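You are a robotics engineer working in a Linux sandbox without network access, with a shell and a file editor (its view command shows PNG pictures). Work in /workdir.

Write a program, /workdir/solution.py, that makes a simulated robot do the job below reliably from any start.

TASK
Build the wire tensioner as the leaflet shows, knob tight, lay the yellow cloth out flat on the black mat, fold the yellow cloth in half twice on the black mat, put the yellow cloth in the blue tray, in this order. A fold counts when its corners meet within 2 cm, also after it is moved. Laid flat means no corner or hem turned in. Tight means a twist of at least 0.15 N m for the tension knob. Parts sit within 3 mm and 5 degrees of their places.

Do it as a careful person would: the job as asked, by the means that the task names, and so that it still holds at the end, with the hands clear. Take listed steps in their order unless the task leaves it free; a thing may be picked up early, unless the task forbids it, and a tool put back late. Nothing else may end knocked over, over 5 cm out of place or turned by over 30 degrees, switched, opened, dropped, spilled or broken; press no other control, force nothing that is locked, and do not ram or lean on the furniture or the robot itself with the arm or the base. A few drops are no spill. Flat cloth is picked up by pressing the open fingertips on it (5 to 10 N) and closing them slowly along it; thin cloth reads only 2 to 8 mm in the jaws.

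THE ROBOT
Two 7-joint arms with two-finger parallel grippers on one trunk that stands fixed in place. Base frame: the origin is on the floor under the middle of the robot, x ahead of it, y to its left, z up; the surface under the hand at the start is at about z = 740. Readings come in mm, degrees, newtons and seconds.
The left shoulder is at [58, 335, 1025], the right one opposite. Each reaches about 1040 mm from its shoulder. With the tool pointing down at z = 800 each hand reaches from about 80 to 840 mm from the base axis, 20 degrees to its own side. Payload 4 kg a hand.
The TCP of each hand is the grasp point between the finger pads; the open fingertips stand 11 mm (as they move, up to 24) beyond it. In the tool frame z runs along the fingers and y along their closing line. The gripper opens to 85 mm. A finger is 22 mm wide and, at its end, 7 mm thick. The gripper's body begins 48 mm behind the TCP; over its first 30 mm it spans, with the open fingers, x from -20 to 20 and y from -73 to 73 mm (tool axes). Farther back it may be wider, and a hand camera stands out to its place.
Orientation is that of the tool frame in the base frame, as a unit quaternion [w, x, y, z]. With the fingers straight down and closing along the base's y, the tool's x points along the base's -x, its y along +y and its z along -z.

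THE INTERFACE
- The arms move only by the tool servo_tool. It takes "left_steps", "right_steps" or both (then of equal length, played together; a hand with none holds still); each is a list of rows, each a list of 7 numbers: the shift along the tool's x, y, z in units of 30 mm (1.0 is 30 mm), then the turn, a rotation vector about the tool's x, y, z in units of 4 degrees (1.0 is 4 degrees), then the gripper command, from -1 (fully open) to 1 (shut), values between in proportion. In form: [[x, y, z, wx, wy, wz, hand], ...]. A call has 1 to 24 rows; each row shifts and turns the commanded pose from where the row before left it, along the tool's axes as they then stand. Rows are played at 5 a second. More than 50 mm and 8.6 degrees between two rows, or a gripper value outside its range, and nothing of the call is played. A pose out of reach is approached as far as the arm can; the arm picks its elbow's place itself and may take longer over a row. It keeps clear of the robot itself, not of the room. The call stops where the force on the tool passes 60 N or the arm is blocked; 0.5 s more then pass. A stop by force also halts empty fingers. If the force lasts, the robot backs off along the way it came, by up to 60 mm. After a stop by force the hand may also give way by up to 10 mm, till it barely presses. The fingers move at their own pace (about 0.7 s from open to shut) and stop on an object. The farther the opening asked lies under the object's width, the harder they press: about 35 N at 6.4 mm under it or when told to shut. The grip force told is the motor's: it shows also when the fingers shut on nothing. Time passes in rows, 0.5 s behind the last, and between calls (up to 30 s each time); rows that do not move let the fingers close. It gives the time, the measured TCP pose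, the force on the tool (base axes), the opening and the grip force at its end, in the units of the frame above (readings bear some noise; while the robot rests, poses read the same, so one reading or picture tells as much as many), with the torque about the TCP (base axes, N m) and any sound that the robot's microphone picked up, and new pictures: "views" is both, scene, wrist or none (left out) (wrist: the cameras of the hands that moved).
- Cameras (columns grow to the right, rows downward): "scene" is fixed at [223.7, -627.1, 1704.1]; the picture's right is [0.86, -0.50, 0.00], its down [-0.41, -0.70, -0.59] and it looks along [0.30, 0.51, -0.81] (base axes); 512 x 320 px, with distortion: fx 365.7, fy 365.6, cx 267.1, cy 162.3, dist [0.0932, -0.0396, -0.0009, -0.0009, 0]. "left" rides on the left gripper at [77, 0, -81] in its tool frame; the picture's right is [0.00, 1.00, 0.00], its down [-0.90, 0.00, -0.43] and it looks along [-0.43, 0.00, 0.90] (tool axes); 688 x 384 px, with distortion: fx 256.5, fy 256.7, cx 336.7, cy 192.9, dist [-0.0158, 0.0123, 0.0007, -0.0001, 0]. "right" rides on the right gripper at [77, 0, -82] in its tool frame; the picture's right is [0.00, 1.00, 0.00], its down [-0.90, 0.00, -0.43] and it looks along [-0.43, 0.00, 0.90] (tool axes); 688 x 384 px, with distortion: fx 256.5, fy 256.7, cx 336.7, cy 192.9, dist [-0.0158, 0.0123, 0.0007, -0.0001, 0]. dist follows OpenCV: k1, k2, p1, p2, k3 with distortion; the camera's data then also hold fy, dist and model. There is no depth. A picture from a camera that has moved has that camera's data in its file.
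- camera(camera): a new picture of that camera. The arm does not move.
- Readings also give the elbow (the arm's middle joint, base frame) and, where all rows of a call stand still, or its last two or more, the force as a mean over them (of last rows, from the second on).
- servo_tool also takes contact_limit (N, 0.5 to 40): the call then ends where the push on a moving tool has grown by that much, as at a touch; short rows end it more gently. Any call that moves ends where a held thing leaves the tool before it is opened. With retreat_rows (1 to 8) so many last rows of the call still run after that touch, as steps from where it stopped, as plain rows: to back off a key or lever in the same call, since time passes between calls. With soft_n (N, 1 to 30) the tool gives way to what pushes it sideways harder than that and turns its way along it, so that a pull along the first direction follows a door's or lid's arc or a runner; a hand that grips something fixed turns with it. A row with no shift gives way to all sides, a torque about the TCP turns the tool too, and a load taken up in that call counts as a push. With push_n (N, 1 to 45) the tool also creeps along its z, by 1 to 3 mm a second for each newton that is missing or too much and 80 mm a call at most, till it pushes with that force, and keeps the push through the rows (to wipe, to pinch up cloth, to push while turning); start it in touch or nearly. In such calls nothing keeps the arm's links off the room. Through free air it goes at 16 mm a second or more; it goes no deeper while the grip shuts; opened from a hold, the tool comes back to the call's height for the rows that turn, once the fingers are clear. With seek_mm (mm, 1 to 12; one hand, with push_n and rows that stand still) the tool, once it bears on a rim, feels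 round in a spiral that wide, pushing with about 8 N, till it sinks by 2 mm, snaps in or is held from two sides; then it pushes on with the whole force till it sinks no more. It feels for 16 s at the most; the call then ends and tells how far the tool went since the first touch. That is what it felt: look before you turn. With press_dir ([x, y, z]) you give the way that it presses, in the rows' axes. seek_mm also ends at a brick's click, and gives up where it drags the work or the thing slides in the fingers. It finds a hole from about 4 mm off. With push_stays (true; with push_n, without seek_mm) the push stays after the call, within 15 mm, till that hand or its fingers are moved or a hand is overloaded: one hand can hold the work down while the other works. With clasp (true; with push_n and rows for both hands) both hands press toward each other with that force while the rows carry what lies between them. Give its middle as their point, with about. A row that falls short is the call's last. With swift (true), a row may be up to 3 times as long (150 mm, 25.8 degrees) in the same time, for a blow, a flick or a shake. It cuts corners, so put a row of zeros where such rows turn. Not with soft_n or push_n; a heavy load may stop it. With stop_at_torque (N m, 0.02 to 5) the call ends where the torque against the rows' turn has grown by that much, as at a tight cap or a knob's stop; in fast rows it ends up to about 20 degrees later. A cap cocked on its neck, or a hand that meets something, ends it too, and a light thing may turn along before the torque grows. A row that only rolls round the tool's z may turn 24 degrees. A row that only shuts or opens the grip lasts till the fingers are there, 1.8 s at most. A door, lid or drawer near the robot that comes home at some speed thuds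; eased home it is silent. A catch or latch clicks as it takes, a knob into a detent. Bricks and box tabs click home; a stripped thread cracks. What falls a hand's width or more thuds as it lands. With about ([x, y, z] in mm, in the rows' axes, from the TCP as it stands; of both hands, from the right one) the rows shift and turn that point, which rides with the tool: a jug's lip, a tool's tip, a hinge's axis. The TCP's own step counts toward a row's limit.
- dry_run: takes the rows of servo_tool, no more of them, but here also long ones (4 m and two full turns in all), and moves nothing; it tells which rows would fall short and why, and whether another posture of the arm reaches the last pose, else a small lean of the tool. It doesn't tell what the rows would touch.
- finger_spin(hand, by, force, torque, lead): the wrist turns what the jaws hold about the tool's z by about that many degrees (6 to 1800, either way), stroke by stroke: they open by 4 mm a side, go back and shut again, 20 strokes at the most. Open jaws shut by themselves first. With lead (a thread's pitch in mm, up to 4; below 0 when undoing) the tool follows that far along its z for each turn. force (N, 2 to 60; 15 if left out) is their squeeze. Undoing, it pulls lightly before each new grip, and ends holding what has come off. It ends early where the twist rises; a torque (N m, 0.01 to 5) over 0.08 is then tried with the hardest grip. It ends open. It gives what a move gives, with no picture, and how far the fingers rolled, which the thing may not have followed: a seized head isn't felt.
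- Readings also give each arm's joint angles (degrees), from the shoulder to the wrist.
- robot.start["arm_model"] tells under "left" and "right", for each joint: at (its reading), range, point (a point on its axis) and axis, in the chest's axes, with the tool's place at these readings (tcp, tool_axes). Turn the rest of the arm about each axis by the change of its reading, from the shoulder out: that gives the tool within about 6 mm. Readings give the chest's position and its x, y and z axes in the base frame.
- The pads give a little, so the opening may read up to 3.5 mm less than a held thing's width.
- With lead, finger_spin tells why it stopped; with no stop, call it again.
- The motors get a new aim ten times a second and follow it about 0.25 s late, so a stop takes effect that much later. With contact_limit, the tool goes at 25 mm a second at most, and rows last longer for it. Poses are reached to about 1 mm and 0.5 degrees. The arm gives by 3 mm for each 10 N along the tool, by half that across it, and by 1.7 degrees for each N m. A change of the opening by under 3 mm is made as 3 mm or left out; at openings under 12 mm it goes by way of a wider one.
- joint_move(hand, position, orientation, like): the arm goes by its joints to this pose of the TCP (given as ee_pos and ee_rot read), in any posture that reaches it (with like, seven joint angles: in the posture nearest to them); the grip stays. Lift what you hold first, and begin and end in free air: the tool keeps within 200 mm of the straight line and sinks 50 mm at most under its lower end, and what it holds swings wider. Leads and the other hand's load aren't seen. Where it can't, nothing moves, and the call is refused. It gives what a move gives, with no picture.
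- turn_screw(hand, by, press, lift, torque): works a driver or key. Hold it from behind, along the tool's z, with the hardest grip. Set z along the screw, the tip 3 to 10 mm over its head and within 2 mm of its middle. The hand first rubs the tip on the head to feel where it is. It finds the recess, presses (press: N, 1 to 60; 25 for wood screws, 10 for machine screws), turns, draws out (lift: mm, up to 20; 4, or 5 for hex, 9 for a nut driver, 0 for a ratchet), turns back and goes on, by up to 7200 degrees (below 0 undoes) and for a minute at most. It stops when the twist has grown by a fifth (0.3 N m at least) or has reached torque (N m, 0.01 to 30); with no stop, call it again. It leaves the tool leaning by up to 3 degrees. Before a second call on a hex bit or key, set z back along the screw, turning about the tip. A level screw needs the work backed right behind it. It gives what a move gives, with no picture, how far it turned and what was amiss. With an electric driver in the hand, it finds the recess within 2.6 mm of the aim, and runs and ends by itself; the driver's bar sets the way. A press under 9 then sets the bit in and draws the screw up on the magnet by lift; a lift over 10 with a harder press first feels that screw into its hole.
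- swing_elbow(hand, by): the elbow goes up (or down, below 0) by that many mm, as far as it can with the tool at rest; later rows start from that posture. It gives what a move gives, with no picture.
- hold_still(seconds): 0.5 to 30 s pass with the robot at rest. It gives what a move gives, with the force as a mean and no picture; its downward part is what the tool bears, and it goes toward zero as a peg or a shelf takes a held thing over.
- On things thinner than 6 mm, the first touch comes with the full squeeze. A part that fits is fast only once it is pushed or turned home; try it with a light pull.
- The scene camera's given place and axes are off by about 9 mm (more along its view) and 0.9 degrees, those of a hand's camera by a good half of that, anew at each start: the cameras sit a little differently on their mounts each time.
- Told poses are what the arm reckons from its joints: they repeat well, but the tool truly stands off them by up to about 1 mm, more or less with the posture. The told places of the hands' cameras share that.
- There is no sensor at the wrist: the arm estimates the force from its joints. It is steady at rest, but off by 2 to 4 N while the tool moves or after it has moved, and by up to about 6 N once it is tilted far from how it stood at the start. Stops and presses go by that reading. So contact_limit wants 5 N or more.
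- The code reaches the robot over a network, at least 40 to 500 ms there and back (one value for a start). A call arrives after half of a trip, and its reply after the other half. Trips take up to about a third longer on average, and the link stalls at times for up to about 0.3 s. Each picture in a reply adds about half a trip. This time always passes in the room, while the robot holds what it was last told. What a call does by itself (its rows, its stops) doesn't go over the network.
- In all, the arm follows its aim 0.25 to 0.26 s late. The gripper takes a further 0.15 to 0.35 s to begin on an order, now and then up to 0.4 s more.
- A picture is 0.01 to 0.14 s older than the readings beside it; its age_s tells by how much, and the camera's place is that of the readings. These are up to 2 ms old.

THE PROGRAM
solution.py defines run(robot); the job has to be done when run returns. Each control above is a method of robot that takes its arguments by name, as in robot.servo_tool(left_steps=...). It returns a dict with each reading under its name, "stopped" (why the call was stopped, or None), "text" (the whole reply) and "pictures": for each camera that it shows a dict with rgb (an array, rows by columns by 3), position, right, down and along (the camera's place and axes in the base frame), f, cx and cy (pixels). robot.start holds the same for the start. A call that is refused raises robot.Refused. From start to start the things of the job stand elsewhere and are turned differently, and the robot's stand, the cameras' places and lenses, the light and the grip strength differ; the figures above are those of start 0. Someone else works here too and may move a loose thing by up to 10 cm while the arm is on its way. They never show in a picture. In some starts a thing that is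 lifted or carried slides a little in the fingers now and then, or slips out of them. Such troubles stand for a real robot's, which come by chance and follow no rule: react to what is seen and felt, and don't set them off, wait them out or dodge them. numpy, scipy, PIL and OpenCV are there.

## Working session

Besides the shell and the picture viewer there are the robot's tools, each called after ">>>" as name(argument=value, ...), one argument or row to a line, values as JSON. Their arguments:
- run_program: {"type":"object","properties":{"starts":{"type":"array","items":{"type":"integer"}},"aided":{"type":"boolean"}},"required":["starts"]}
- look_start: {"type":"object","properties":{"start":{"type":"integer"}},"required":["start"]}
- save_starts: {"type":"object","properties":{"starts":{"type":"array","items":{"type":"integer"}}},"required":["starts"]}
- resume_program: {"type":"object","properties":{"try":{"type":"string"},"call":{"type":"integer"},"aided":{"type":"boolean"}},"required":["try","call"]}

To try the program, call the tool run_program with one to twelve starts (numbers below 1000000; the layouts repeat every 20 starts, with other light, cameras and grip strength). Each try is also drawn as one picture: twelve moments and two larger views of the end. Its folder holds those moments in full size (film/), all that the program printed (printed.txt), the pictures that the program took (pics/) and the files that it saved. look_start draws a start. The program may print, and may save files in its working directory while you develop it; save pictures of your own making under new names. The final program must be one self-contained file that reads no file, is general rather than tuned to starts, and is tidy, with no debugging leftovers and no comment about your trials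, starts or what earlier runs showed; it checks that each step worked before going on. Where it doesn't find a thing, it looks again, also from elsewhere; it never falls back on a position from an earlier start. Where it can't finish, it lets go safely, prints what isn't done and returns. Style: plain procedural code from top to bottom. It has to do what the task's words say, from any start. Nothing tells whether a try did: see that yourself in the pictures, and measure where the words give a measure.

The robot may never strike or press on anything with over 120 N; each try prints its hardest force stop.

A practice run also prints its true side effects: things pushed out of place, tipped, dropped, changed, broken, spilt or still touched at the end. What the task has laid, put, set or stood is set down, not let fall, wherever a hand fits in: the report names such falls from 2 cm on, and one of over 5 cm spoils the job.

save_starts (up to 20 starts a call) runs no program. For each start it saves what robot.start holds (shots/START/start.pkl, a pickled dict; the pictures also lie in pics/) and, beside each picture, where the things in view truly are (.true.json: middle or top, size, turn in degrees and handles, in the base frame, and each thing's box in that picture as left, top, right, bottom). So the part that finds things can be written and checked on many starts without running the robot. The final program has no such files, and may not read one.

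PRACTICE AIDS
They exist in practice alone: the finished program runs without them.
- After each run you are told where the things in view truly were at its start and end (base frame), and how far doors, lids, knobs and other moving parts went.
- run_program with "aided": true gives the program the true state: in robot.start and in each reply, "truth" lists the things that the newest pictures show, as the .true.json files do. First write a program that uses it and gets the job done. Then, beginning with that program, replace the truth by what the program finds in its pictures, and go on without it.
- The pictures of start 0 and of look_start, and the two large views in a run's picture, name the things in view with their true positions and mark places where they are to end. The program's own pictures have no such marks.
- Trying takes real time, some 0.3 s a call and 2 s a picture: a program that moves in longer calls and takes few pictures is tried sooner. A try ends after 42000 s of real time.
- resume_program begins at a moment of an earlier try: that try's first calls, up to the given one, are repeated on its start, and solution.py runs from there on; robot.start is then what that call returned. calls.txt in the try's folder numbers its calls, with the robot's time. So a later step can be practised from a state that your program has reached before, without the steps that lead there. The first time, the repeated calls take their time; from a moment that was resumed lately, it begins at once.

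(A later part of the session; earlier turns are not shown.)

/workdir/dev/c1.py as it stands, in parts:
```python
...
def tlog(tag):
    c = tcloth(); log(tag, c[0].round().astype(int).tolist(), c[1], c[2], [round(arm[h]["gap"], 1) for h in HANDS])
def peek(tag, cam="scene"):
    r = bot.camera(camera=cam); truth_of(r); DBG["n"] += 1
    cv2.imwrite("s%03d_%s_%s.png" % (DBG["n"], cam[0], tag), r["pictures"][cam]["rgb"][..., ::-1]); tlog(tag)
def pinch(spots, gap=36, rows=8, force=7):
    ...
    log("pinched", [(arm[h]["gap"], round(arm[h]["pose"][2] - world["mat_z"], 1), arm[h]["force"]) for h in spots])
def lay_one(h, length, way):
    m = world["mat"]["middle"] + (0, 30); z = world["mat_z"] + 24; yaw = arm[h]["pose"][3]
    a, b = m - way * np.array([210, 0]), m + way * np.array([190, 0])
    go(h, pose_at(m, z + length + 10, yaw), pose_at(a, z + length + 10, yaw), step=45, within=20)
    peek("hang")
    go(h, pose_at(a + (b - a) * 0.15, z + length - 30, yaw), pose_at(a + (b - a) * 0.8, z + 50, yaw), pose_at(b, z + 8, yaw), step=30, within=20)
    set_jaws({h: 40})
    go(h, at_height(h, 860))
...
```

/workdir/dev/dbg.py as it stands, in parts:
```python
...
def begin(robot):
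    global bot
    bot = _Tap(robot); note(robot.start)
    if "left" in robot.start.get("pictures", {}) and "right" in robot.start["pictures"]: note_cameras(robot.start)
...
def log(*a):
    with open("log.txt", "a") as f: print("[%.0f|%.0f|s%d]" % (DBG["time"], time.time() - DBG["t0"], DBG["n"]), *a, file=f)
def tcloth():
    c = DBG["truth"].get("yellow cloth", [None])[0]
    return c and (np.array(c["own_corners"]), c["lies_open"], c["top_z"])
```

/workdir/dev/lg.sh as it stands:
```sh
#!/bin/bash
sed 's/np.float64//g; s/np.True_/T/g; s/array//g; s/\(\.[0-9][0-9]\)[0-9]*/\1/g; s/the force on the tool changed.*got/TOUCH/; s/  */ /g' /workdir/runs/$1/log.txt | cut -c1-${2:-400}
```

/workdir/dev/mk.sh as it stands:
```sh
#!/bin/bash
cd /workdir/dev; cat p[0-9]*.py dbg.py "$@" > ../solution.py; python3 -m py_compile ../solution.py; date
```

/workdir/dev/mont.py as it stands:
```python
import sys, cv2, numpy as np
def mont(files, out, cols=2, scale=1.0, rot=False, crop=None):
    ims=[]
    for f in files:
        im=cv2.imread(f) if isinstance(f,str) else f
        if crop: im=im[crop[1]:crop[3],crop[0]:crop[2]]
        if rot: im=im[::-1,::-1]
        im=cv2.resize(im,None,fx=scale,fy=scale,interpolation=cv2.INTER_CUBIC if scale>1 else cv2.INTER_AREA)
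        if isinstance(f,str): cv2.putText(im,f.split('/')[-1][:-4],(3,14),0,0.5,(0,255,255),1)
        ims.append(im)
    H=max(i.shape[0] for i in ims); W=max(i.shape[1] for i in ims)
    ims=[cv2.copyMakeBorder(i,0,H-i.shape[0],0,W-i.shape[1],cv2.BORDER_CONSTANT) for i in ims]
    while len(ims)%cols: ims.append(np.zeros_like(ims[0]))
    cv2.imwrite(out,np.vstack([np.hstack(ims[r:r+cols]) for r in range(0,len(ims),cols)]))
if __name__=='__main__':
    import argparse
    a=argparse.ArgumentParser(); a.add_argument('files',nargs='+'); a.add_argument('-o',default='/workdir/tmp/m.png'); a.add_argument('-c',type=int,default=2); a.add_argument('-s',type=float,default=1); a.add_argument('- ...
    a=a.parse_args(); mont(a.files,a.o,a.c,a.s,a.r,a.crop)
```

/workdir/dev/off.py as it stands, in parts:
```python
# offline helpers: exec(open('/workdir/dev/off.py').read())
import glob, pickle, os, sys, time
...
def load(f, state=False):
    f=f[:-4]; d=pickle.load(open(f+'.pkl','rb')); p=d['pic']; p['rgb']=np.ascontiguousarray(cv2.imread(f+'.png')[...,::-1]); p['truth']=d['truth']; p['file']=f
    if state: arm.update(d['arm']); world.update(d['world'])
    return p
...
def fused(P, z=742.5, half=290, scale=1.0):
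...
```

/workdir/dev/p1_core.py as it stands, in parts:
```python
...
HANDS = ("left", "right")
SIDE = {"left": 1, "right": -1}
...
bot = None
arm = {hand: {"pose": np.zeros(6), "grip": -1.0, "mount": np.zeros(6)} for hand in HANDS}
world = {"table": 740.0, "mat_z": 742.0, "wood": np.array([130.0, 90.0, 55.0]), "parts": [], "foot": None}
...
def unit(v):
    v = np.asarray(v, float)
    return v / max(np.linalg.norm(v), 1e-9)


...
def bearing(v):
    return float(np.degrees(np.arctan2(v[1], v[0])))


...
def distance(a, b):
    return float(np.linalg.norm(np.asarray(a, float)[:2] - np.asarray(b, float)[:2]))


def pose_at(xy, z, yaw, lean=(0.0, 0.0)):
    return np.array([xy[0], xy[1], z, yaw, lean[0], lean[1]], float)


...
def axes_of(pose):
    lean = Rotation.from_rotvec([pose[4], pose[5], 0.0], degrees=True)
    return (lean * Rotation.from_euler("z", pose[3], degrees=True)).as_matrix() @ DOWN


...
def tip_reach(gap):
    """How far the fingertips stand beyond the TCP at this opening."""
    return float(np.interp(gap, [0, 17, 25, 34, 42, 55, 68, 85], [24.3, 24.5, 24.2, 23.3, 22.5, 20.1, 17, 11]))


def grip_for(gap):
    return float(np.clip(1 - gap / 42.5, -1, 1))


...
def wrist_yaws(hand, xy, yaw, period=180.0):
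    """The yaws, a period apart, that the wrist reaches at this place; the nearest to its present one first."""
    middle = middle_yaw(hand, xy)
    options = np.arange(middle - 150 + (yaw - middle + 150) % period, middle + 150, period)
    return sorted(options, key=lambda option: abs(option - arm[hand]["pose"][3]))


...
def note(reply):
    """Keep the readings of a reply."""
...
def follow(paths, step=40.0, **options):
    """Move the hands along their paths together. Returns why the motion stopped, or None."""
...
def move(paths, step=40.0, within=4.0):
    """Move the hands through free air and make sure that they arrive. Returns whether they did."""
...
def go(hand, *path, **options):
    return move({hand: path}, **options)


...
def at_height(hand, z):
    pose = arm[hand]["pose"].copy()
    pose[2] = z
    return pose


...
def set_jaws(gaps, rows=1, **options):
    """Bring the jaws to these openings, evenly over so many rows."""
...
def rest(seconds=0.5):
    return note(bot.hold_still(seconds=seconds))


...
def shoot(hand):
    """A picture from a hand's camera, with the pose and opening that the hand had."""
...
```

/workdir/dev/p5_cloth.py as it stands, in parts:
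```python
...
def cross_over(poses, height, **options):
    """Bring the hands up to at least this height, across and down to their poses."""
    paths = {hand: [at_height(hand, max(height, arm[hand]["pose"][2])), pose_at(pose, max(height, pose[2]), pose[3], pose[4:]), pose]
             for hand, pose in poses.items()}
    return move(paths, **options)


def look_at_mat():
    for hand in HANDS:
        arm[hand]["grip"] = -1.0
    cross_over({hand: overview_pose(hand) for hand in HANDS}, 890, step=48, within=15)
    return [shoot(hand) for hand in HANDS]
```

View /workdir/tmp/m.png

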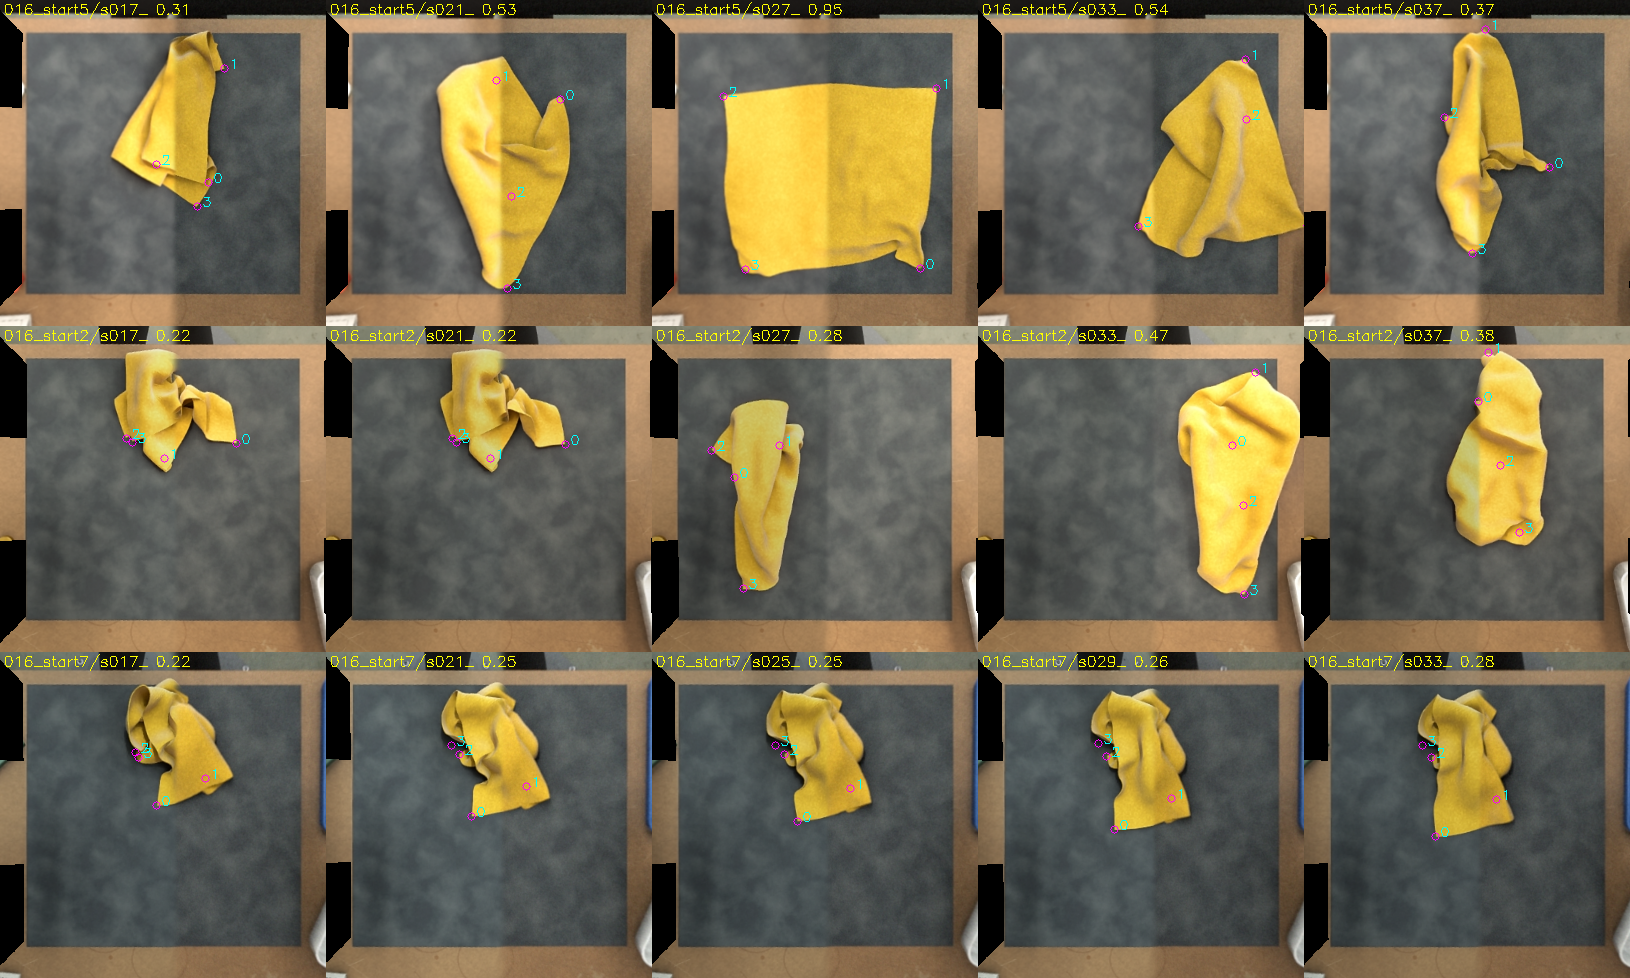

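```bash
cd /workdir/dev; cat > st.py <<'E'
import sys,glob,pickle,base64
f=glob.glob(f'/workdir/runs/{sys.argv[1]}/{sys.argv[2]}*.pkl')[0]; d=pickle.load(open(f,'rb'))
print(f,d['time'])
open('/workdir/dev/state.py','w').write('''
def restore(robot):
    import base64
    begin(robot); a, w = pickle.loads(base64.b64decode(%r))
    for h in HANDS: arm[h].update(a[h])
    world.update(w); rest()
'''%base64.b64encode(pickle.dumps((d['arm'],d['world']))))
L=[l.split() for l in open(f'/workdir/runs/{sys.argv[1]}/calls.txt') if l[0].isdigit()]
print([l for l in L if abs(float(l[1])-d['time'])<0.7])
E
python3 st.py 016_start5 s028
python3 - <<'E'
s=open('/workdir/dev/c1.py').read()
open('/workdir/dev/cl.py','w').write(s[:s.index('def lay_one')])
E
cat > c2.py <<'E'
def trial(h, xy, close, gap, tag, force=7, rows=8):
    yaw = wrist_yaws(h, xy, close + 90)[0]
    log("TRIAL", tag, xy, close, gap)
    pinch({h: (xy, yaw)}, gap, rows, force)
    p = arm[h]["pose"].copy()
    go(h, at_height(h, p[2] + 45), step=15); shoot(h, tag + "_up"); tlog("up")
    go(h, pose_at(p, p[2] + 1, p[3]), step=15)
    set_jaws({h: gap}, 5)
    go(h, at_height(h, p[2] + 45), step=25); shoot(h, tag + "_down"); tlog("down")
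def run(robot):
    restore(robot)
    peek("x"); C = tcloth()[0][:, :2]
    def frame(i):
        C = tcloth()[0][:, :2]
        return C[i], unit(C[(i + 1) % 4] - C[i]), unit(C[(i - 1) % 4] - C[i])
    c, u, v = frame(1); d = unit(u + v); trial("left", c + 24 * d, bearing(d) + 90, 28, "across24")
    c, u, v = frame(2); d = unit(u + v); trial("right", c + 30 * d, bearing(d), 28, "along30")
    c, u, v = frame(1); trial("left", c + 22 * u + 12 * v, bearing(u), 28, "hem22")
    c, u, v = frame(2); d = unit(u + v); trial("right", c + 18 * d, bearing(d) + 90, 20, "across18")
    c, u, v = frame(1); trial("left", c + 17 * u + 12 * v, bearing(u), 20, "hem17", 10, 5)
    c, u, v = frame(2); d = unit(u + v); trial("right", c + 18 * d, bearing(d) + 90, 44, "straddle18")
    c, u, v = frame(1); d = unit(u + v); trial("left", c + 24 * d, bearing(d) + 90, 28, "across24_4N", 4, 3)
E
./mk.sh cl.py state.py c2.py
```

```text
/workdir/runs/016_start5/s028_r_look_at_mat.pkl 174.7
[['75', '174.7', 's', 'servo_tool'], ['76', '174.8', 's', 'camera'], ['77', '175.1', 's', 'camera']]
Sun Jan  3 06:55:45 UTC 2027
```

>>> resume_program(
  try="016_start5",
  call=77,
  aided=true,
)

```text
start 5: the program ran to its end; ended at 308 s after 65 calls; force stops 0; side effects: none; picture: runs/017_start5/film.png
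truly, at the start (base frame, mm): tensioner foot middle [416.0, -389.0, 791.0], turned -11.0 degrees; pressure disc middle [308.0, -316.0, 744.0], turned -61.0 degrees; felt pad middle [314.0, -499.0, 745.0], turned 151.0 degrees; felt pad middle [328.0, -237.0, 745.0], turned 141.0 degrees; pressure disc middle [483.0, -291.0, 744.0], turned 178.0 degrees; buffer sleeve middle [630.0, -233.0, 751.0], turned -5.0 degrees; thrust collar middle [573.0, -306.0, 744.0], turned -107.0 degrees; tension knob middle [632.0, -436.0, 748.0], turned 125.0 degrees; yellow cloth middle [627.0, 359.0, 760.0], its own corners [[671.0, 427.0, 781.0], [558.0, 443.0, 745.0], [556.0, 290.0, 776.0], [673.0, 278.0, 745.0]], 24% lying open; black mat top [445.0, 0.0, 742.0], turned -90.0 degrees; tray top [366.0, 401.0, 744.0], turned -83.0 degrees; tensioner leaflet middle [794.0, -417.0, 873.0], turned -87.0 degrees
truly, at the end (base frame, mm): tensioner foot middle [416.0, -389.0, 791.0], turned -11.0 degrees; pressure disc middle [308.0, -316.0, 744.0], turned -61.0 degrees; felt pad middle [314.0, -499.0, 745.0], turned 151.0 degrees; felt pad middle [328.0, -237.0, 745.0], turned 141.0 degrees; pressure disc middle [483.0, -291.0, 744.0], turned 178.0 degrees; buffer sleeve middle [630.0, -233.0, 751.0], turned -5.0 degrees; thrust collar middle [573.0, -306.0, 744.0], turned -107.0 degrees; tension knob middle [632.0, -436.0, 748.0], turned 125.0 degrees; yellow cloth middle [448.0, 23.0, 744.0], its own corners [[588.0, 198.0, 743.0], [300.0, 184.0, 743.0], [307.0, -143.0, 754.0], [588.0, -123.0, 743.0]], 96% lying open; tray top [366.0, 401.0, 744.0], turned -83.0 degrees; blue tray middle [366.0, 401.0, 752.0], turned -83.0 degrees; white tub middle [626.0, 360.0, 760.0],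 turned -91.0 degrees
```

```bash
cd /workdir/dev; ./lg.sh 017_start5 170; python3 mont.py $(ls ../runs/017_start5/s0*_[lr]_*.png) -c 4 -s 0.9 --crop 130 40 560 300
```

```text
[176|312|s1] x [[613, 168, 743], [325, 193, 743], [338, -147, 743], [615, -113, 743]] 0.95 761.0 [85.2, 85.2]
[176|312|s1] TRIAL across24 [341.6 175.6] 43.61 28
[189|333|s1] pinched [(0.0, (25.8), ([ 0.2, -2.4, 6.9]))]
[190|336|s2] up [[610, 187, 743], [327, 198, 743], [329, -135, 743], [614, -112, 743]] 0.95 759.0 [0.0, 85.2]
[196|346|s3] down [[610, 187, 743], [323, 195, 743], [329, -135, 743], [614, -112, 743]] 0.95 759.0 [27.6, 85.2]
[196|346|s3] TRIAL along30 [ 349.1 -112.8] 47.82 28
[209|372|s3] pinched [(0.0, (25.6), ([-0.5, -1.1, 6.9]))]
[210|375|s4] up [[606, 190, 743], [312, 193, 743], [326, -137, 743], [604, -118, 743]] 0.97 756.0 [27.9, 0.0]
[216|382|s5] down [[606, 190, 743], [312, 194, 743], [320, -143, 743], [604, -118, 743]] 0.99 756.0 [27.9, 27.6]
[216|382|s5] TRIAL hem22 [324.5 171.8] -88.64 28
[230|405|s5] pinched [(0.0, (25.8), ([-0.3, -2.9, 7. ]))]
[231|408|s6] up [[603, 194, 743], [311, 193, 743], [318, -139, 743], [603, -118, 743]] 0.98 755.0 [0.0, 27.6]
[237|417|s7] down [[603, 194, 743], [311, 191, 743], [318, -139, 743], [603, -118, 743]] 0.98 755.0 [27.9, 27.6]
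[237|417|s7] TRIAL across18 [ 330.1 -125.7] 137.71 20
[252|438|s7] pinched [(1.6, (25.6), ([-0.8, -0.9, 7. ]))]
[253|441|s8] up [[603, 194, 743], [310, 193, 743], [317, -144, 743], [600, -120, 743]] 0.98 755.0 [27.9, 0.0]
[258|449|s9] down [[603, 194, 743], [310, 193, 743], [315, -143, 743], [600, -120, 743]] 0.99 755.0 [27.9, 20.1]
[258|449|s9] TRIAL hem17 [322.3 176. ] -89.14 20
[266|461|s9] pinched [(0.0, (25.6), ([-0.6, -0.9, 9.7]))]
[266|463|s9] !! stopped in row 3 (left hand): the held thing left the tool; the commanded pose is now the measured one
[266|463|s10] up [[603, 194, 743], [312, 195, 743], [314, -144, 743], [600, -120, 743]] 0.99 755.0 [0.0, 20.1]
[271|471|s11] down [[603, 194, 743], [311, 197, 743], [314, -144, 743], [600, -120, 743]] 0.99 755.0 [20.1, 20.1]
[271|471|s11] TRIAL straddle18 [ 326.1 -130.7] 137.65 44
[280|483|s11] pinched [(2.5, (25.7), ([-1.6, -1. , 7.2]))]
[281|487|s12] up [[597, 194, 743], [302, 178, 743], [315, -143, 798], [586, -125, 743]] 0.93 798.0 [20.1, 2.5]
[290|501|s13] down [[597, 194, 743], [302, 178, 743], [316, -147, 753], [586, -125, 743]] 0.95 763.0 [20.1, 44.0]
[290|501|s13] TRIAL across24_4N [319.8 161.9] 47.78 28
[302|519|s13] pinched [(0.0, (25.9), ([ 0.2, -0.2, 3.9]))]
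[304|521|s14] up [[588, 198, 743], [301, 184, 743], [307, -143, 754], [588, -123, 743]] 0.96 757.0 [0.0, 44.0]
[308|529|s15] down [[588, 198, 743], [300, 184, 743], [307, -143, 754], [588, -123, 743]] 0.96 757.0 [28.5, 44.0]
```

View /workdir/tmp/m.png

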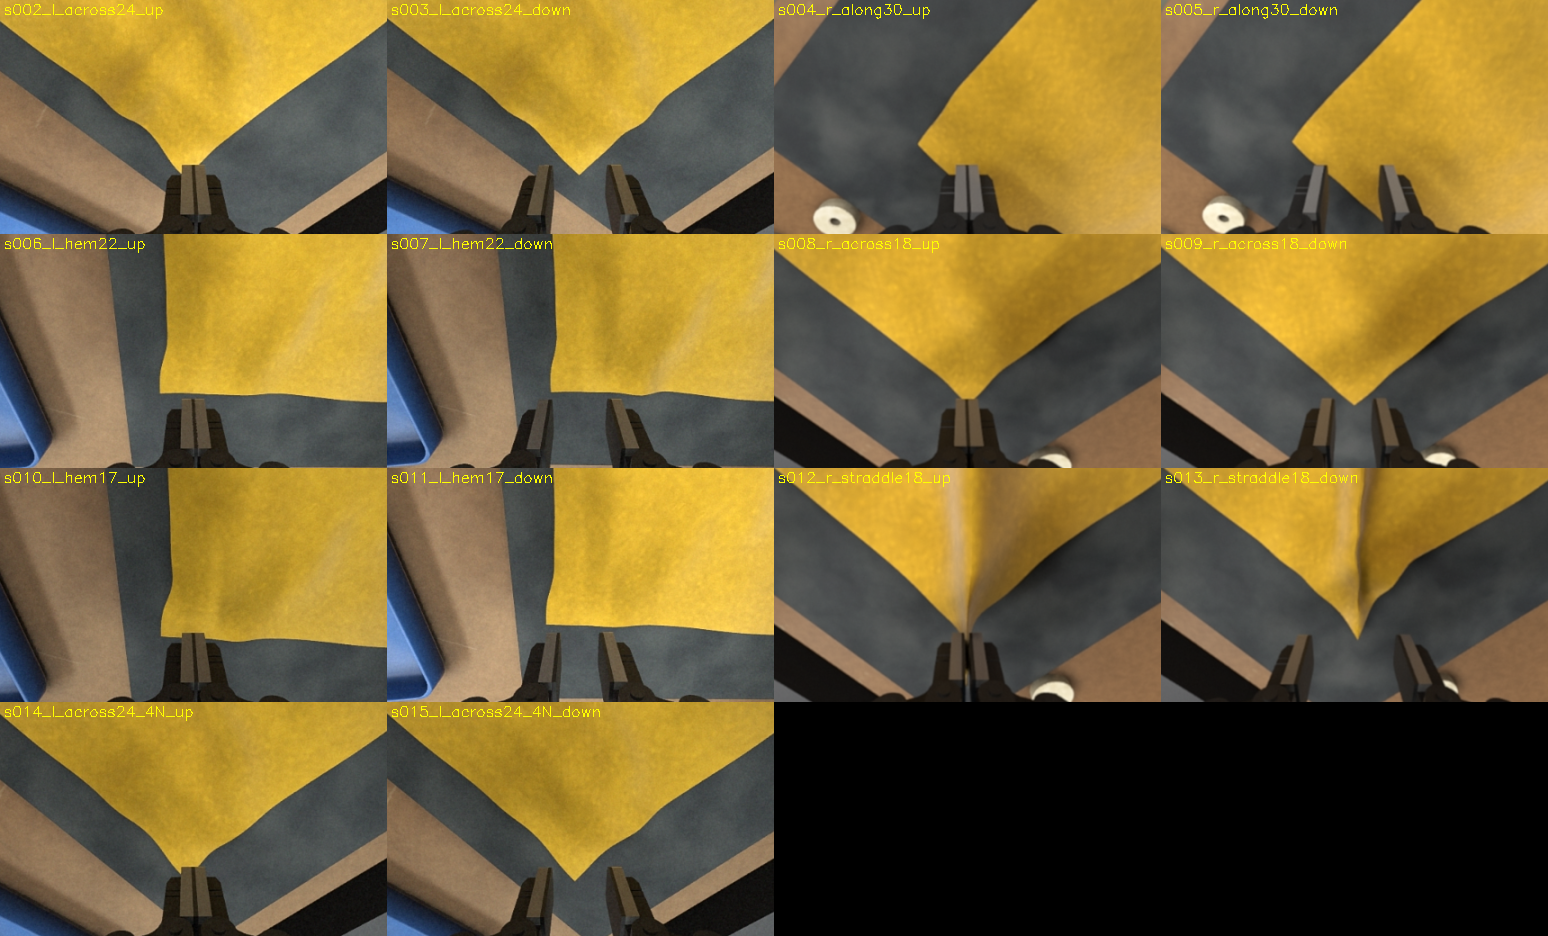

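```bash
cd /workdir/dev
cat > c2.py <<'E'
def trial(specs, gap, force=7, rows=8, press=0):
    spots = {h: (xy, wrist_yaws(h, xy, close + 90)[0]) for h, (xy, close, tag) in specs.items()}
    log("TRIAL", [s[2] for s in specs.values()], gap, force, rows, press)
    pinch(spots, gap, rows, force)
    p = {h: arm[h]["pose"].copy() for h in specs}
    for _ in range(3):
        if not follow({h: [pose_at(p[h], p[h][2] + 45, p[h][3])] for h in specs}, 15): break
    for h in specs: shoot(h, specs[h][2] + "_up")
    tlog("up")
    move({h: [pose_at(p[h], p[h][2] + 1, p[h][3])] for h in specs}, 15)
    if press:
        steps = {h + "_steps": [[0.0] * 6 + [float(g)] for g in [1.0] * 3 + list(np.linspace(1, grip_for(gap), 7)[1:])] for h in specs}
        for h in specs: arm[h]["grip"] = grip_for(gap)
        note(bot.servo_tool(**steps, push_n=press))
    else: set_jaws({h: gap for h in specs}, 5)
    move({h: [pose_at(p[h], p[h][2] + 45, p[h][3])] for h in specs}, 25)
    for h in specs: shoot(h, specs[h][2] + "_down")
    tlog("down")
def frame(i):
    C = tcloth()[0][:, :2]
    return C[i], unit(C[(i + 1) % 4] - C[i]), unit(C[(i - 1) % 4] - C[i])
def across(i, s): c, u, v = frame(i); d = unit(u + v); return c + s * d, bearing(d) + 90, "across%d" % s
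def along(i, s): c, u, v = frame(i); d = unit(u + v); return c + s * d, bearing(d), "along%d" % s
def hem(i, a, b): c, u, v = frame(i); return c + a * u + b * v, bearing(u), "hem%d_%d" % (a, b)
def run(robot):
    restore(robot); peek("x")
    trial({"left": across(1, 28), "right": along(2, 40)}, 50, press=4)
    trial({"left": hem(1, 30, 12), "right": hem(2, 30, 12)}, 50, press=4)
    trial({"left": across(1, 18), "right": across(2, 24)}, 66, press=4)
    trial({"left": hem(1, 25, 14), "right": hem(2, 25, 20)}, 40, press=4)
    trial({"left": hem(1, 36, 14), "right": along(2, 46)}, 64, press=0)
    trial({"left": across(1, 26), "right": across(2, 22)}, 42, 10, 12, press=0)
E
./mk.sh cl.py state.py c2.py
```

```text
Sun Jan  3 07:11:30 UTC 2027
```

>>> resume_program(
  try="016_start5",
  call=77,
  aided=true,
)

```text
start 5: the program ran to its end; ended at 301 s after 69 calls; force stops 0; side effects: none; picture: runs/018_start5/film.png
truly, at the start (base frame, mm): tensioner foot middle [416.0, -389.0, 791.0], turned -11.0 degrees; pressure disc middle [308.0, -316.0, 744.0], turned -61.0 degrees; felt pad middle [314.0, -499.0, 745.0], turned 151.0 degrees; felt pad middle [328.0, -237.0, 745.0], turned 141.0 degrees; pressure disc middle [483.0, -291.0, 744.0], turned 178.0 degrees; buffer sleeve middle [630.0, -233.0, 751.0], turned -5.0 degrees; thrust collar middle [573.0, -306.0, 744.0], turned -107.0 degrees; tension knob middle [632.0, -436.0, 748.0], turned 125.0 degrees; yellow cloth middle [627.0, 359.0, 760.0], its own corners [[671.0, 427.0, 781.0], [558.0, 443.0, 745.0], [556.0, 290.0, 776.0], [673.0, 278.0, 745.0]], 24% lying open; black mat top [445.0, 0.0, 742.0], turned -90.0 degrees; tray top [366.0, 401.0, 744.0], turned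 -83.0 degrees; tensioner leaflet middle [794.0, -417.0, 873.0], turned -87.0 degrees
truly, at the end (base frame, mm): tensioner foot middle [416.0, -389.0, 791.0], turned -11.0 degrees; pressure disc middle [308.0, -316.0, 744.0], turned -61.0 degrees; felt pad middle [314.0, -499.0, 745.0], turned 151.0 degrees; felt pad middle [328.0, -237.0, 745.0], turned 141.0 degrees; pressure disc middle [483.0, -291.0, 744.0], turned 178.0 degrees; buffer sleeve middle [630.0, -233.0, 751.0], turned -5.0 degrees; thrust collar middle [573.0, -306.0, 744.0], turned -107.0 degrees; tension knob middle [632.0, -436.0, 748.0], turned 125.0 degrees; yellow cloth middle [410.0, 34.0, 745.0], its own corners [[582.0, 175.0, 743.0], [299.0, 209.0, 743.0], [239.0, -85.0, 752.0], [511.0, -139.0, 743.0]], 93% lying open; black mat top [445.0, 0.0, 742.0], turned -90.0 degrees; blue tray middle [366.0, 401.0, 752.0], turned -83.0 degrees; white tub middle [626.0, 360.0, 760.0], turned -91.0 degrees
```

```bash
cd /workdir/dev; ./lg.sh 018_start5 170; python3 mont.py $(ls ../runs/018_start5/s0*_[lr]_*.png) -c 4 -s 0.8 --crop 130 40 560 300
```

```text
[176|1|s1] x [[613, 168, 743], [325, 193, 743], [338, -147, 743], [615, -113, 743]] 0.95 761.0 [85.2, 85.2]
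[176|1|s1] TRIAL ['across28', 'along40'] 50 7 8 4
[185|14|s1] pinched [(2.5, (25.6), ([-2. , -2.1, 7.7])), (2.5, (25.7), ([-1.2, -0.3, 7.8]))]
[186|19|s3] up [[591, 187, 743], [323, 185, 797], [365, -121, 769], [599, -126, 743]] 0.85 798.0 [2.5, 2.5]
[193|38|s5] down [[596, 187, 743], [320, 186, 746], [330, -146, 743], [599, -126, 743]] 0.93 758.0 [49.9, 49.6]
[193|38|s5] TRIAL ['hem30_12', 'hem30_12'] 50 7 8 4
[204|58|s5] pinched [(4.0, (26.5), ([-0.1, -2.7, 7.4])), (2.5, (26.0), ([-1.1, 0.1, 7.4]))]
[205|66|s7] up [[589, 191, 744], [319, 156, 778], [347, -138, 773], [580, -125, 743]] 0.85 801.0 [3.1, 2.5]
[212|87|s9] down [[592, 192, 744], [312, 184, 743], [323, -143, 743], [587, -122, 743]] 0.93 758.0 [50.5, 50.5]
[212|87|s9] TRIAL ['across18', 'across24'] 66 7 8 4
[219|95|s9] !! stopped in row 5 (left hand): the held thing left the tool; the commanded pose is now the measured one
[219|95|s9] pinched [(49.9, (21.2), ([-1.1, -1.7, 8.2])), (48.7, (22.7), ([-2.2, -2.2, 8. ]))]
[220|98|s11] up [[592, 192, 744], [314, 188, 743], [315, -141, 745], [587, -122, 743]] 0.94 759.0 [0.0, 0.0]
[227|113|s13] down [[592, 192, 744], [317, 192, 743], [308, -139, 744], [588, -122, 743]] 0.96 760.0 [66.0, 66.3]
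[227|113|s13] TRIAL ['hem25_14', 'hem25_20'] 40 7 8 4
[242|143|s13] pinched [(5.6, (26.3), ([-0.3, -4.6, 7.2])), (1.6, (25.9), ([-1.3, -0.6, 7.2]))]
[244|150|s15] up [[599, 194, 743], [312, 171, 768], [329, -121, 770], [573, -122, 743]] 0.9 800.0 [2.5, 1.6]
[255|175|s17] down [[598, 179, 743], [309, 205, 743], [276, -117, 747], [550, -134, 743]] 0.97 759.0 [40.0, 39.7]
[255|175|s17] TRIAL ['hem36_14', 'along46'] 64 7 8 0
[269|211|s17] pinched [(2.5, (26.0), ([-0.3, -3.3, 7.6])), (0.0, (25.9), ([-1.7, 0.5, 7.8]))]
[270|215|s17] !! stopped in row 3 (right hand): the held thing left the tool; the commanded pose is now the measured one
[272|222|s19] up [[595, 168, 743], [314, 173, 774], [252, -81, 743], [527, -142, 743]] 0.92 804.0 [2.5, 0.0]
[277|236|s21] down [[595, 168, 743], [302, 195, 743], [248, -82, 743], [527, -142, 743]] 0.95 758.0 [64.5, 63.9]
[277|236|s21] TRIAL ['across26', 'across22'] 42 10 12 0
[292|267|s21] pinched [(2.5, (25.8), ([ 0.3, -1.7, 10.1])), (2.8, (25.7), ([-1.4, -2.5, 10.1]))]
[294|276|s23] up [[581, 175, 743], [300, 196, 794], [245, -85, 793], [509, -139, 743]] 0.86 798.0 [2.5, 2.8]
[300|290|s25] down [[582, 175, 743], [299, 209, 743], [239, -85, 752], [511, -139, 743]] 0.93 762.0 [41.9, 42.5]
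```

View /workdir/tmp/m.png

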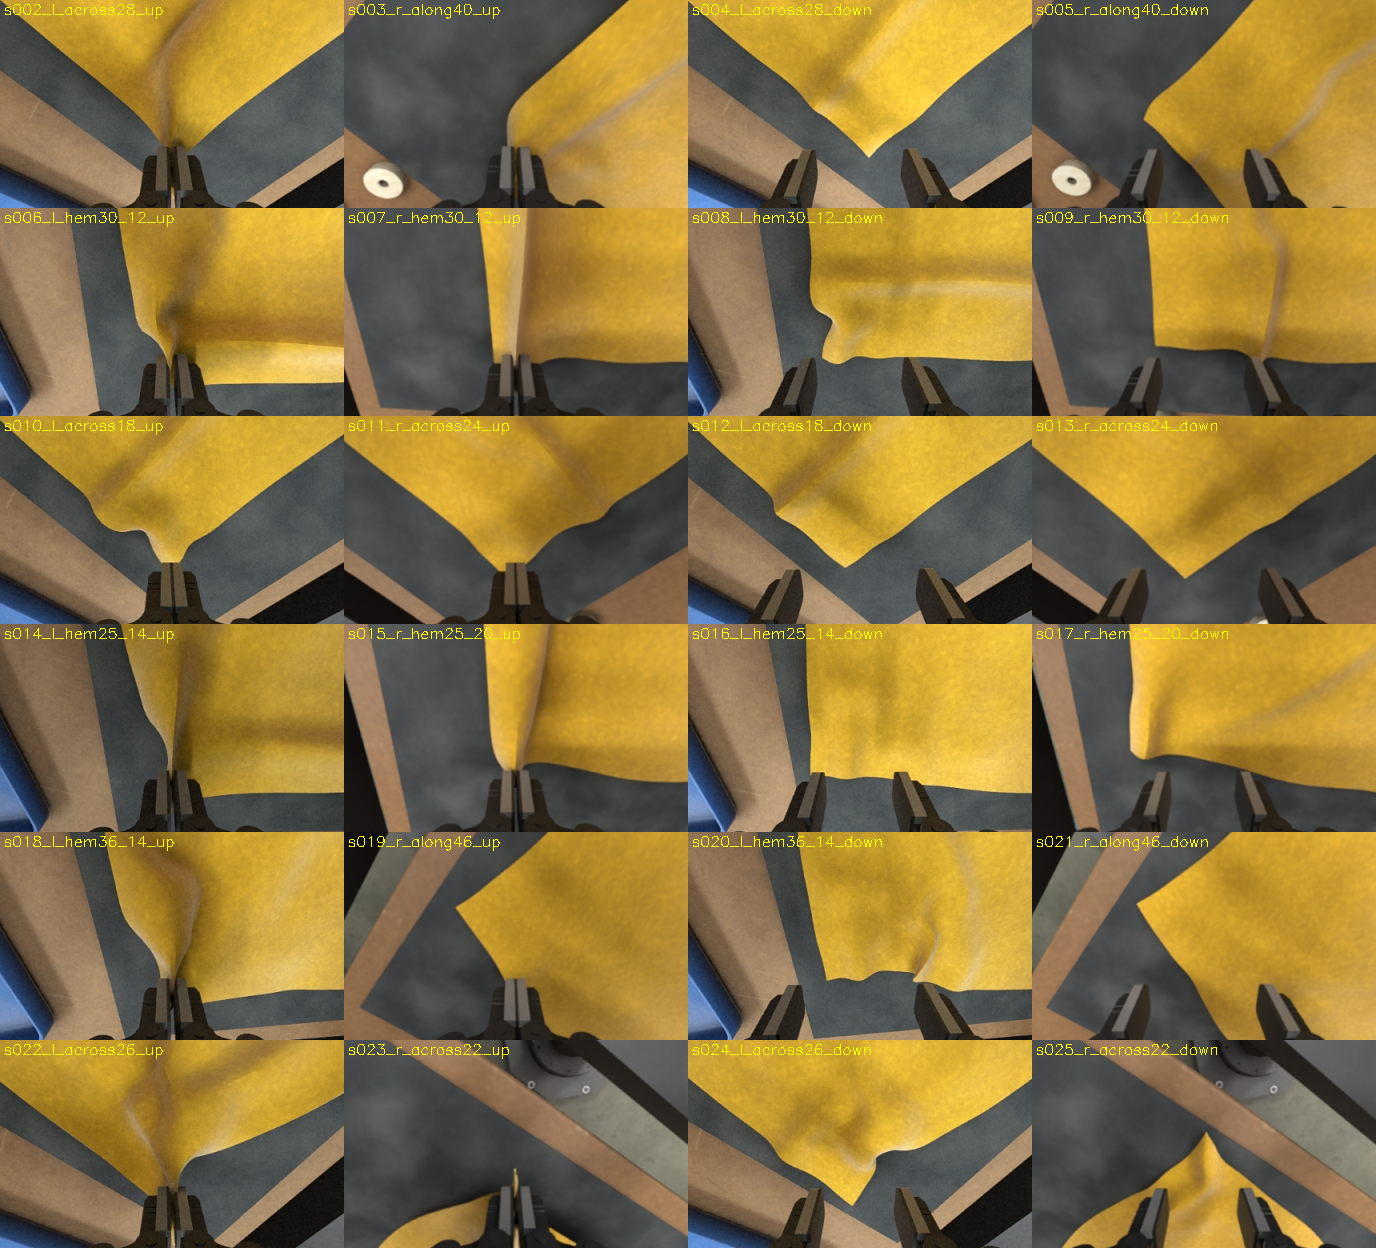

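```bash
cd /workdir/dev
cat >> cl.py <<'E'
def sweep(spots, gaps, force, lead=3, rows=10):
    """spots: hand -> unit vector from the still finger to the sweeping one (or zero)"""
    steps = {}
    for h, away in spots.items():
        g = [gaps[0]] * lead + list(np.linspace(gaps[0], gaps[1], rows + 1)) + [gaps[1]]
        ax = axes_of(arm[h]["pose"])
        steps[h + "_steps"] = [[*map(float, ax.T @ np.append(away, 0) * (b - a) / 60), 0.0, 0.0, 0.0, grip_for(b)] for a, b in zip(g, g[1:])]
        arm[h]["grip"] = grip_for(gaps[1])
    return note(bot.servo_tool(**steps, **({"push_n": force} if force else {})))["stopped"]
def pinch2(spots, gap=48, force=9, near=None):
    """spots: hand -> (centre, away, yaw)"""
    z = world["mat_z"] + tip_reach(gap)
    for h in spots: arm[h]["grip"] = grip_for(gap)
    cross_over({h: pose_at(xy, z + 25, yaw) for h, (xy, a, yaw) in spots.items()}, 880, step=48)
    follow({h: [pose_at(xy, z + 2, yaw)] for h, (xy, a, yaw) in spots.items()}, 10)
    sweep({h: s[1] for h, s in spots.items()}, (gap, 0), force, rows=int(gap / 4.5))
    log("pinched", [(arm[h]["gap"], arm[h]["pose"][:4] - [0, 0, world["mat_z"], 0], arm[h]["force"]) for h in spots])
def near_yaw(h, xy, yaw, want): return min(wrist_yaws(h, xy, yaw), key=lambda y: abs(y - want))
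def path(*ps): return {h: [p[h] for p in ps] for h in ps[0]}
def frame(i, j):
    C = tcloth()[0][:, :2]; k = (2 * i - j) % 4
    return C[i], unit(C[j] - C[i]), unit(C[k] - C[i])
E
cat > c3.py <<'E'
def run(robot):
    restore(robot); peek("x"); m = world["mat"]["middle"] + (0, 20); z = world["mat_z"] + 24.5
    sp = {}
    for h, i, j in (("left", 1, 2), ("right", 2, 1)):
        c, u, v = frame(i, j); xy = c + 29 * u + 8 * v
        sp[h] = (xy, -u, near_yaw(h, xy, bearing(u) + 90, 180 * SIDE[h]))
    pinch2(sp)
    half = distance(arm["left"]["pose"], arm["right"]["pose"]) / 2
    def both(x, zz): return {h: pose_at(m + (x, half * SIDE[h]), z + zz, 180 * SIDE[h]) for h in HANDS}
    move(path(both(-60, 150), both(120, 310), both(210, 310)), step=40, within=20)
    log("forces", arm["left"]["force"], arm["right"]["force"]); peek("hang2")
    move(path(both(170, 250), both(-50, 50), both(-120, 15), both(-140, 3)), step=25, within=20)
    peek("laid2")
    sweep({h: np.array([0, SIDE[h]]) for h in HANDS}, (0, 56), 3)
    P = look_at_mat(); tlog("flat")
    sp = {}
    for h, i, j in (("left", 1, 2), ("right", 2, 1)):
        c, u, v = frame(i, j); xy = c + 29 * u + (3 if h == "left" else 9) * v
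        sp[h] = (xy, -u, near_yaw(h, xy, bearing(u) + 90, 180 * SIDE[h]))
    pinch2(sp); peek("p")
    a = {h: arm[h]["pose"].copy() for h in HANDS}; b = {}
    for h, i, j in (("left", 0, 3), ("right", 3, 0)):
        c, u, v = frame(i, j); b[h] = c + 53 * u + 3 * v
    def at(t, zz): return {h: pose_at(a[h][:2] + t * (b[h] - a[h][:2]), z + zz, a[h][3]) for h in HANDS}
    move(path(at(0.05, 30), at(0.25, 80), at(0.5, 100), at(0.75, 70)), step=20, within=20)
    for h in HANDS: shoot(h, "mid")
    tlog("mid")
    move(path(at(0.93, 30), at(1, 6)), step=15, within=20)
    for h in HANDS: shoot(h, "end")
    tlog("end")
    sweep({h: np.array([0, SIDE[h]]) for h in HANDS}, (0, 56), 0)
    move(path(at(1, 60)))
    for h in HANDS: shoot(h, "rel")
    tlog("rel")
    P = look_at_mat(); tlog("fold1")
E
./mk.sh cl.py state.py c3.py
cat > vw.py <<'E'
# vw.py RUN [first] [cols] [size]: all pictures of a run, overview pairs fused
exec(open('/workdir/dev/off.py').read())
runs=sys.argv[1].split(','); first=int(sys.argv[2]) if len(sys.argv)>2 else 0; cols=int(sys.argv[3]) if len(sys.argv)>3 else 5; S=int(sys.argv[4]) if len(sys.argv)>4 else 320
only=sys.argv[5].split(',') if len(sys.argv)>5 else None
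ims=[]
for run in runs:
  F=[f for f in sorted(glob.glob(f'/workdir/runs/{run}/s[0-9]*.png')) if int(os.path.basename(f)[1:4])>=first and (not only or any(o in os.path.basename(f) for o in only))]
  k=0
  while k<len(F):
    f=F[k]
    if 'l_look_at_mat' in f and k+1<len(F):
        ims.append(fused([load(f,True),load(F[k+1],True)],half=250,scale=500/(S-1))[0][:S,:S]); k+=2; continue
    im=cv2.imread(f); h,w=im.shape[:2]; im=cv2.resize(im[:,(w-h)//2-16:(w+h)//2+16],(S,S*h//(h+32)),interpolation=cv2.INTER_AREA)
    cv2.putText(im,os.path.basename(f)[:-4],(3,14),0,0.5,(0,255,255),1); ims.append(im); k+=1
mont(ims,'/workdir/tmp/m.png',cols)
E
```

```text
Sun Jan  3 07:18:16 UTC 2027
```

>>> resume_program(
  try="016_start5",
  call=77,
  aided=true,
)

```text
start 5: the program ran to its end; ended at 228 s after 30 calls; force stops 0; side effects: none; picture: runs/019_start5/film.png
truly, at the start (base frame, mm): tensioner foot middle [416.0, -389.0, 791.0], turned -11.0 degrees; pressure disc middle [308.0, -316.0, 744.0], turned -61.0 degrees; felt pad middle [314.0, -499.0, 745.0], turned 151.0 degrees; felt pad middle [328.0, -237.0, 745.0], turned 141.0 degrees; pressure disc middle [483.0, -291.0, 744.0], turned 178.0 degrees; buffer sleeve middle [630.0, -233.0, 751.0], turned -5.0 degrees; thrust collar middle [573.0, -306.0, 744.0], turned -107.0 degrees; tension knob middle [632.0, -436.0, 748.0], turned 125.0 degrees; yellow cloth middle [627.0, 359.0, 760.0], its own corners [[671.0, 427.0, 781.0], [558.0, 443.0, 745.0], [556.0, 290.0, 776.0], [673.0, 278.0, 745.0]], 24% lying open; black mat top [445.0, 0.0, 742.0], turned -90.0 degrees; tray top [366.0, 401.0, 744.0], turned -83.0 degrees; tensioner leaflet middle [794.0, -417.0, 873.0],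 turned -87.0 degrees
truly, at the end (base frame, mm): tensioner foot middle [416.0, -389.0, 791.0], turned -11.0 degrees; pressure disc middle [308.0, -316.0, 744.0], turned -61.0 degrees; felt pad middle [314.0, -499.0, 745.0], turned 151.0 degrees; felt pad middle [328.0, -237.0, 745.0], turned 141.0 degrees; pressure disc middle [483.0, -291.0, 744.0], turned 178.0 degrees; buffer sleeve middle [630.0, -233.0, 751.0], turned -5.0 degrees; thrust collar middle [573.0, -306.0, 744.0], turned -107.0 degrees; tension knob middle [632.0, -436.0, 748.0], turned 125.0 degrees; yellow cloth middle [551.0, 25.0, 749.0], its own corners [[599.0, 195.0, 743.0], [577.0, 165.0, 748.0], [569.0, -118.0, 751.0], [586.0, -137.0, 743.0]], 42% lying open; black mat top [445.0, 0.0, 742.0], turned -90.0 degrees; tray top [366.0, 401.0, 744.0], turned -83.0 degrees; blue tray middle [366.0, 401.0, 752.0], turned -83.0 degrees; white tub middle [626.0, 360.0, 760.0], turned -91.0 degrees
```

```bash
cd /workdir/dev; ./lg.sh 019_start5 200; python3 vw.py 019_start5 2 4 340
```

```text
[176|1|s1] x [[613, 168, 743], [325, 193, 743], [338, -147, 743], [615, -113, 743]] 0.95 761.0 [85.2, 85.2]
[186|16|s1] pinched [(2.5, ([335.9, 140.5, 25.7, 182.1]), ([-0.1, 2.1, 11.8])), (2.5, ([ 345. , -93.7, 25.8, -177.6]), ([ 0.1, -5.3, 9.9]))]
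[189|28|s1] forces [-0.2 -0.8 0.1] [-0.6 0.2 -2.5]
[189|28|s2] hang2 [[658, 189, 806], [645, 139, 1030], [644, -106, 1031], [676, -118, 815]] 0.2 1062.0 [2.5, 2.5]
[194|44|s3] laid2 [[583, 193, 743], [297, 153, 743], [294, -111, 743], [581, -131, 743]] 0.92 760.0 [2.5, 2.5]
[202|58|s5] flat [[583, 192, 743], [293, 184, 743], [295, -154, 743], [581, -131, 743]] 0.99 754.0 [85.2, 85.2]
[212|71|s5] pinched [(2.5, ([296.9, 131.1, 25.9, 180.5]), ([ 0. , 2.5, 10.7])), (2.5, ([ 304.6, -100.9, 26. , -180. ]), ([ 1.2, -3.9, 9.1]))]
[212|72|s6] p [[580, 193, 743], [293, 145, 742], [296, -115, 742], [581, -131, 743]] 0.91 759.0 [2.5, 2.5]
[216|85|s8] mid [[582, 193, 743], [503, 145, 793], [500, -90, 791], [581, -131, 743]] 0.41 823.0 [2.5, 2.5]
[219|96|s10] end [[599, 193, 744], [575, 155, 746], [565, -92, 745], [586, -133, 747]] 0.41 783.0 [2.5, 2.5]
[224|108|s12] rel [[599, 195, 743], [577, 165, 748], [569, -118, 751], [586, -137, 743]] 0.42 784.0 [55.5, 56.1]
[228|111|s14] fold1 [[599, 195, 743], [577, 165, 748], [569, -118, 751], [586, -137, 743]] 0.42 784.0 [85.2, 85.2]
```

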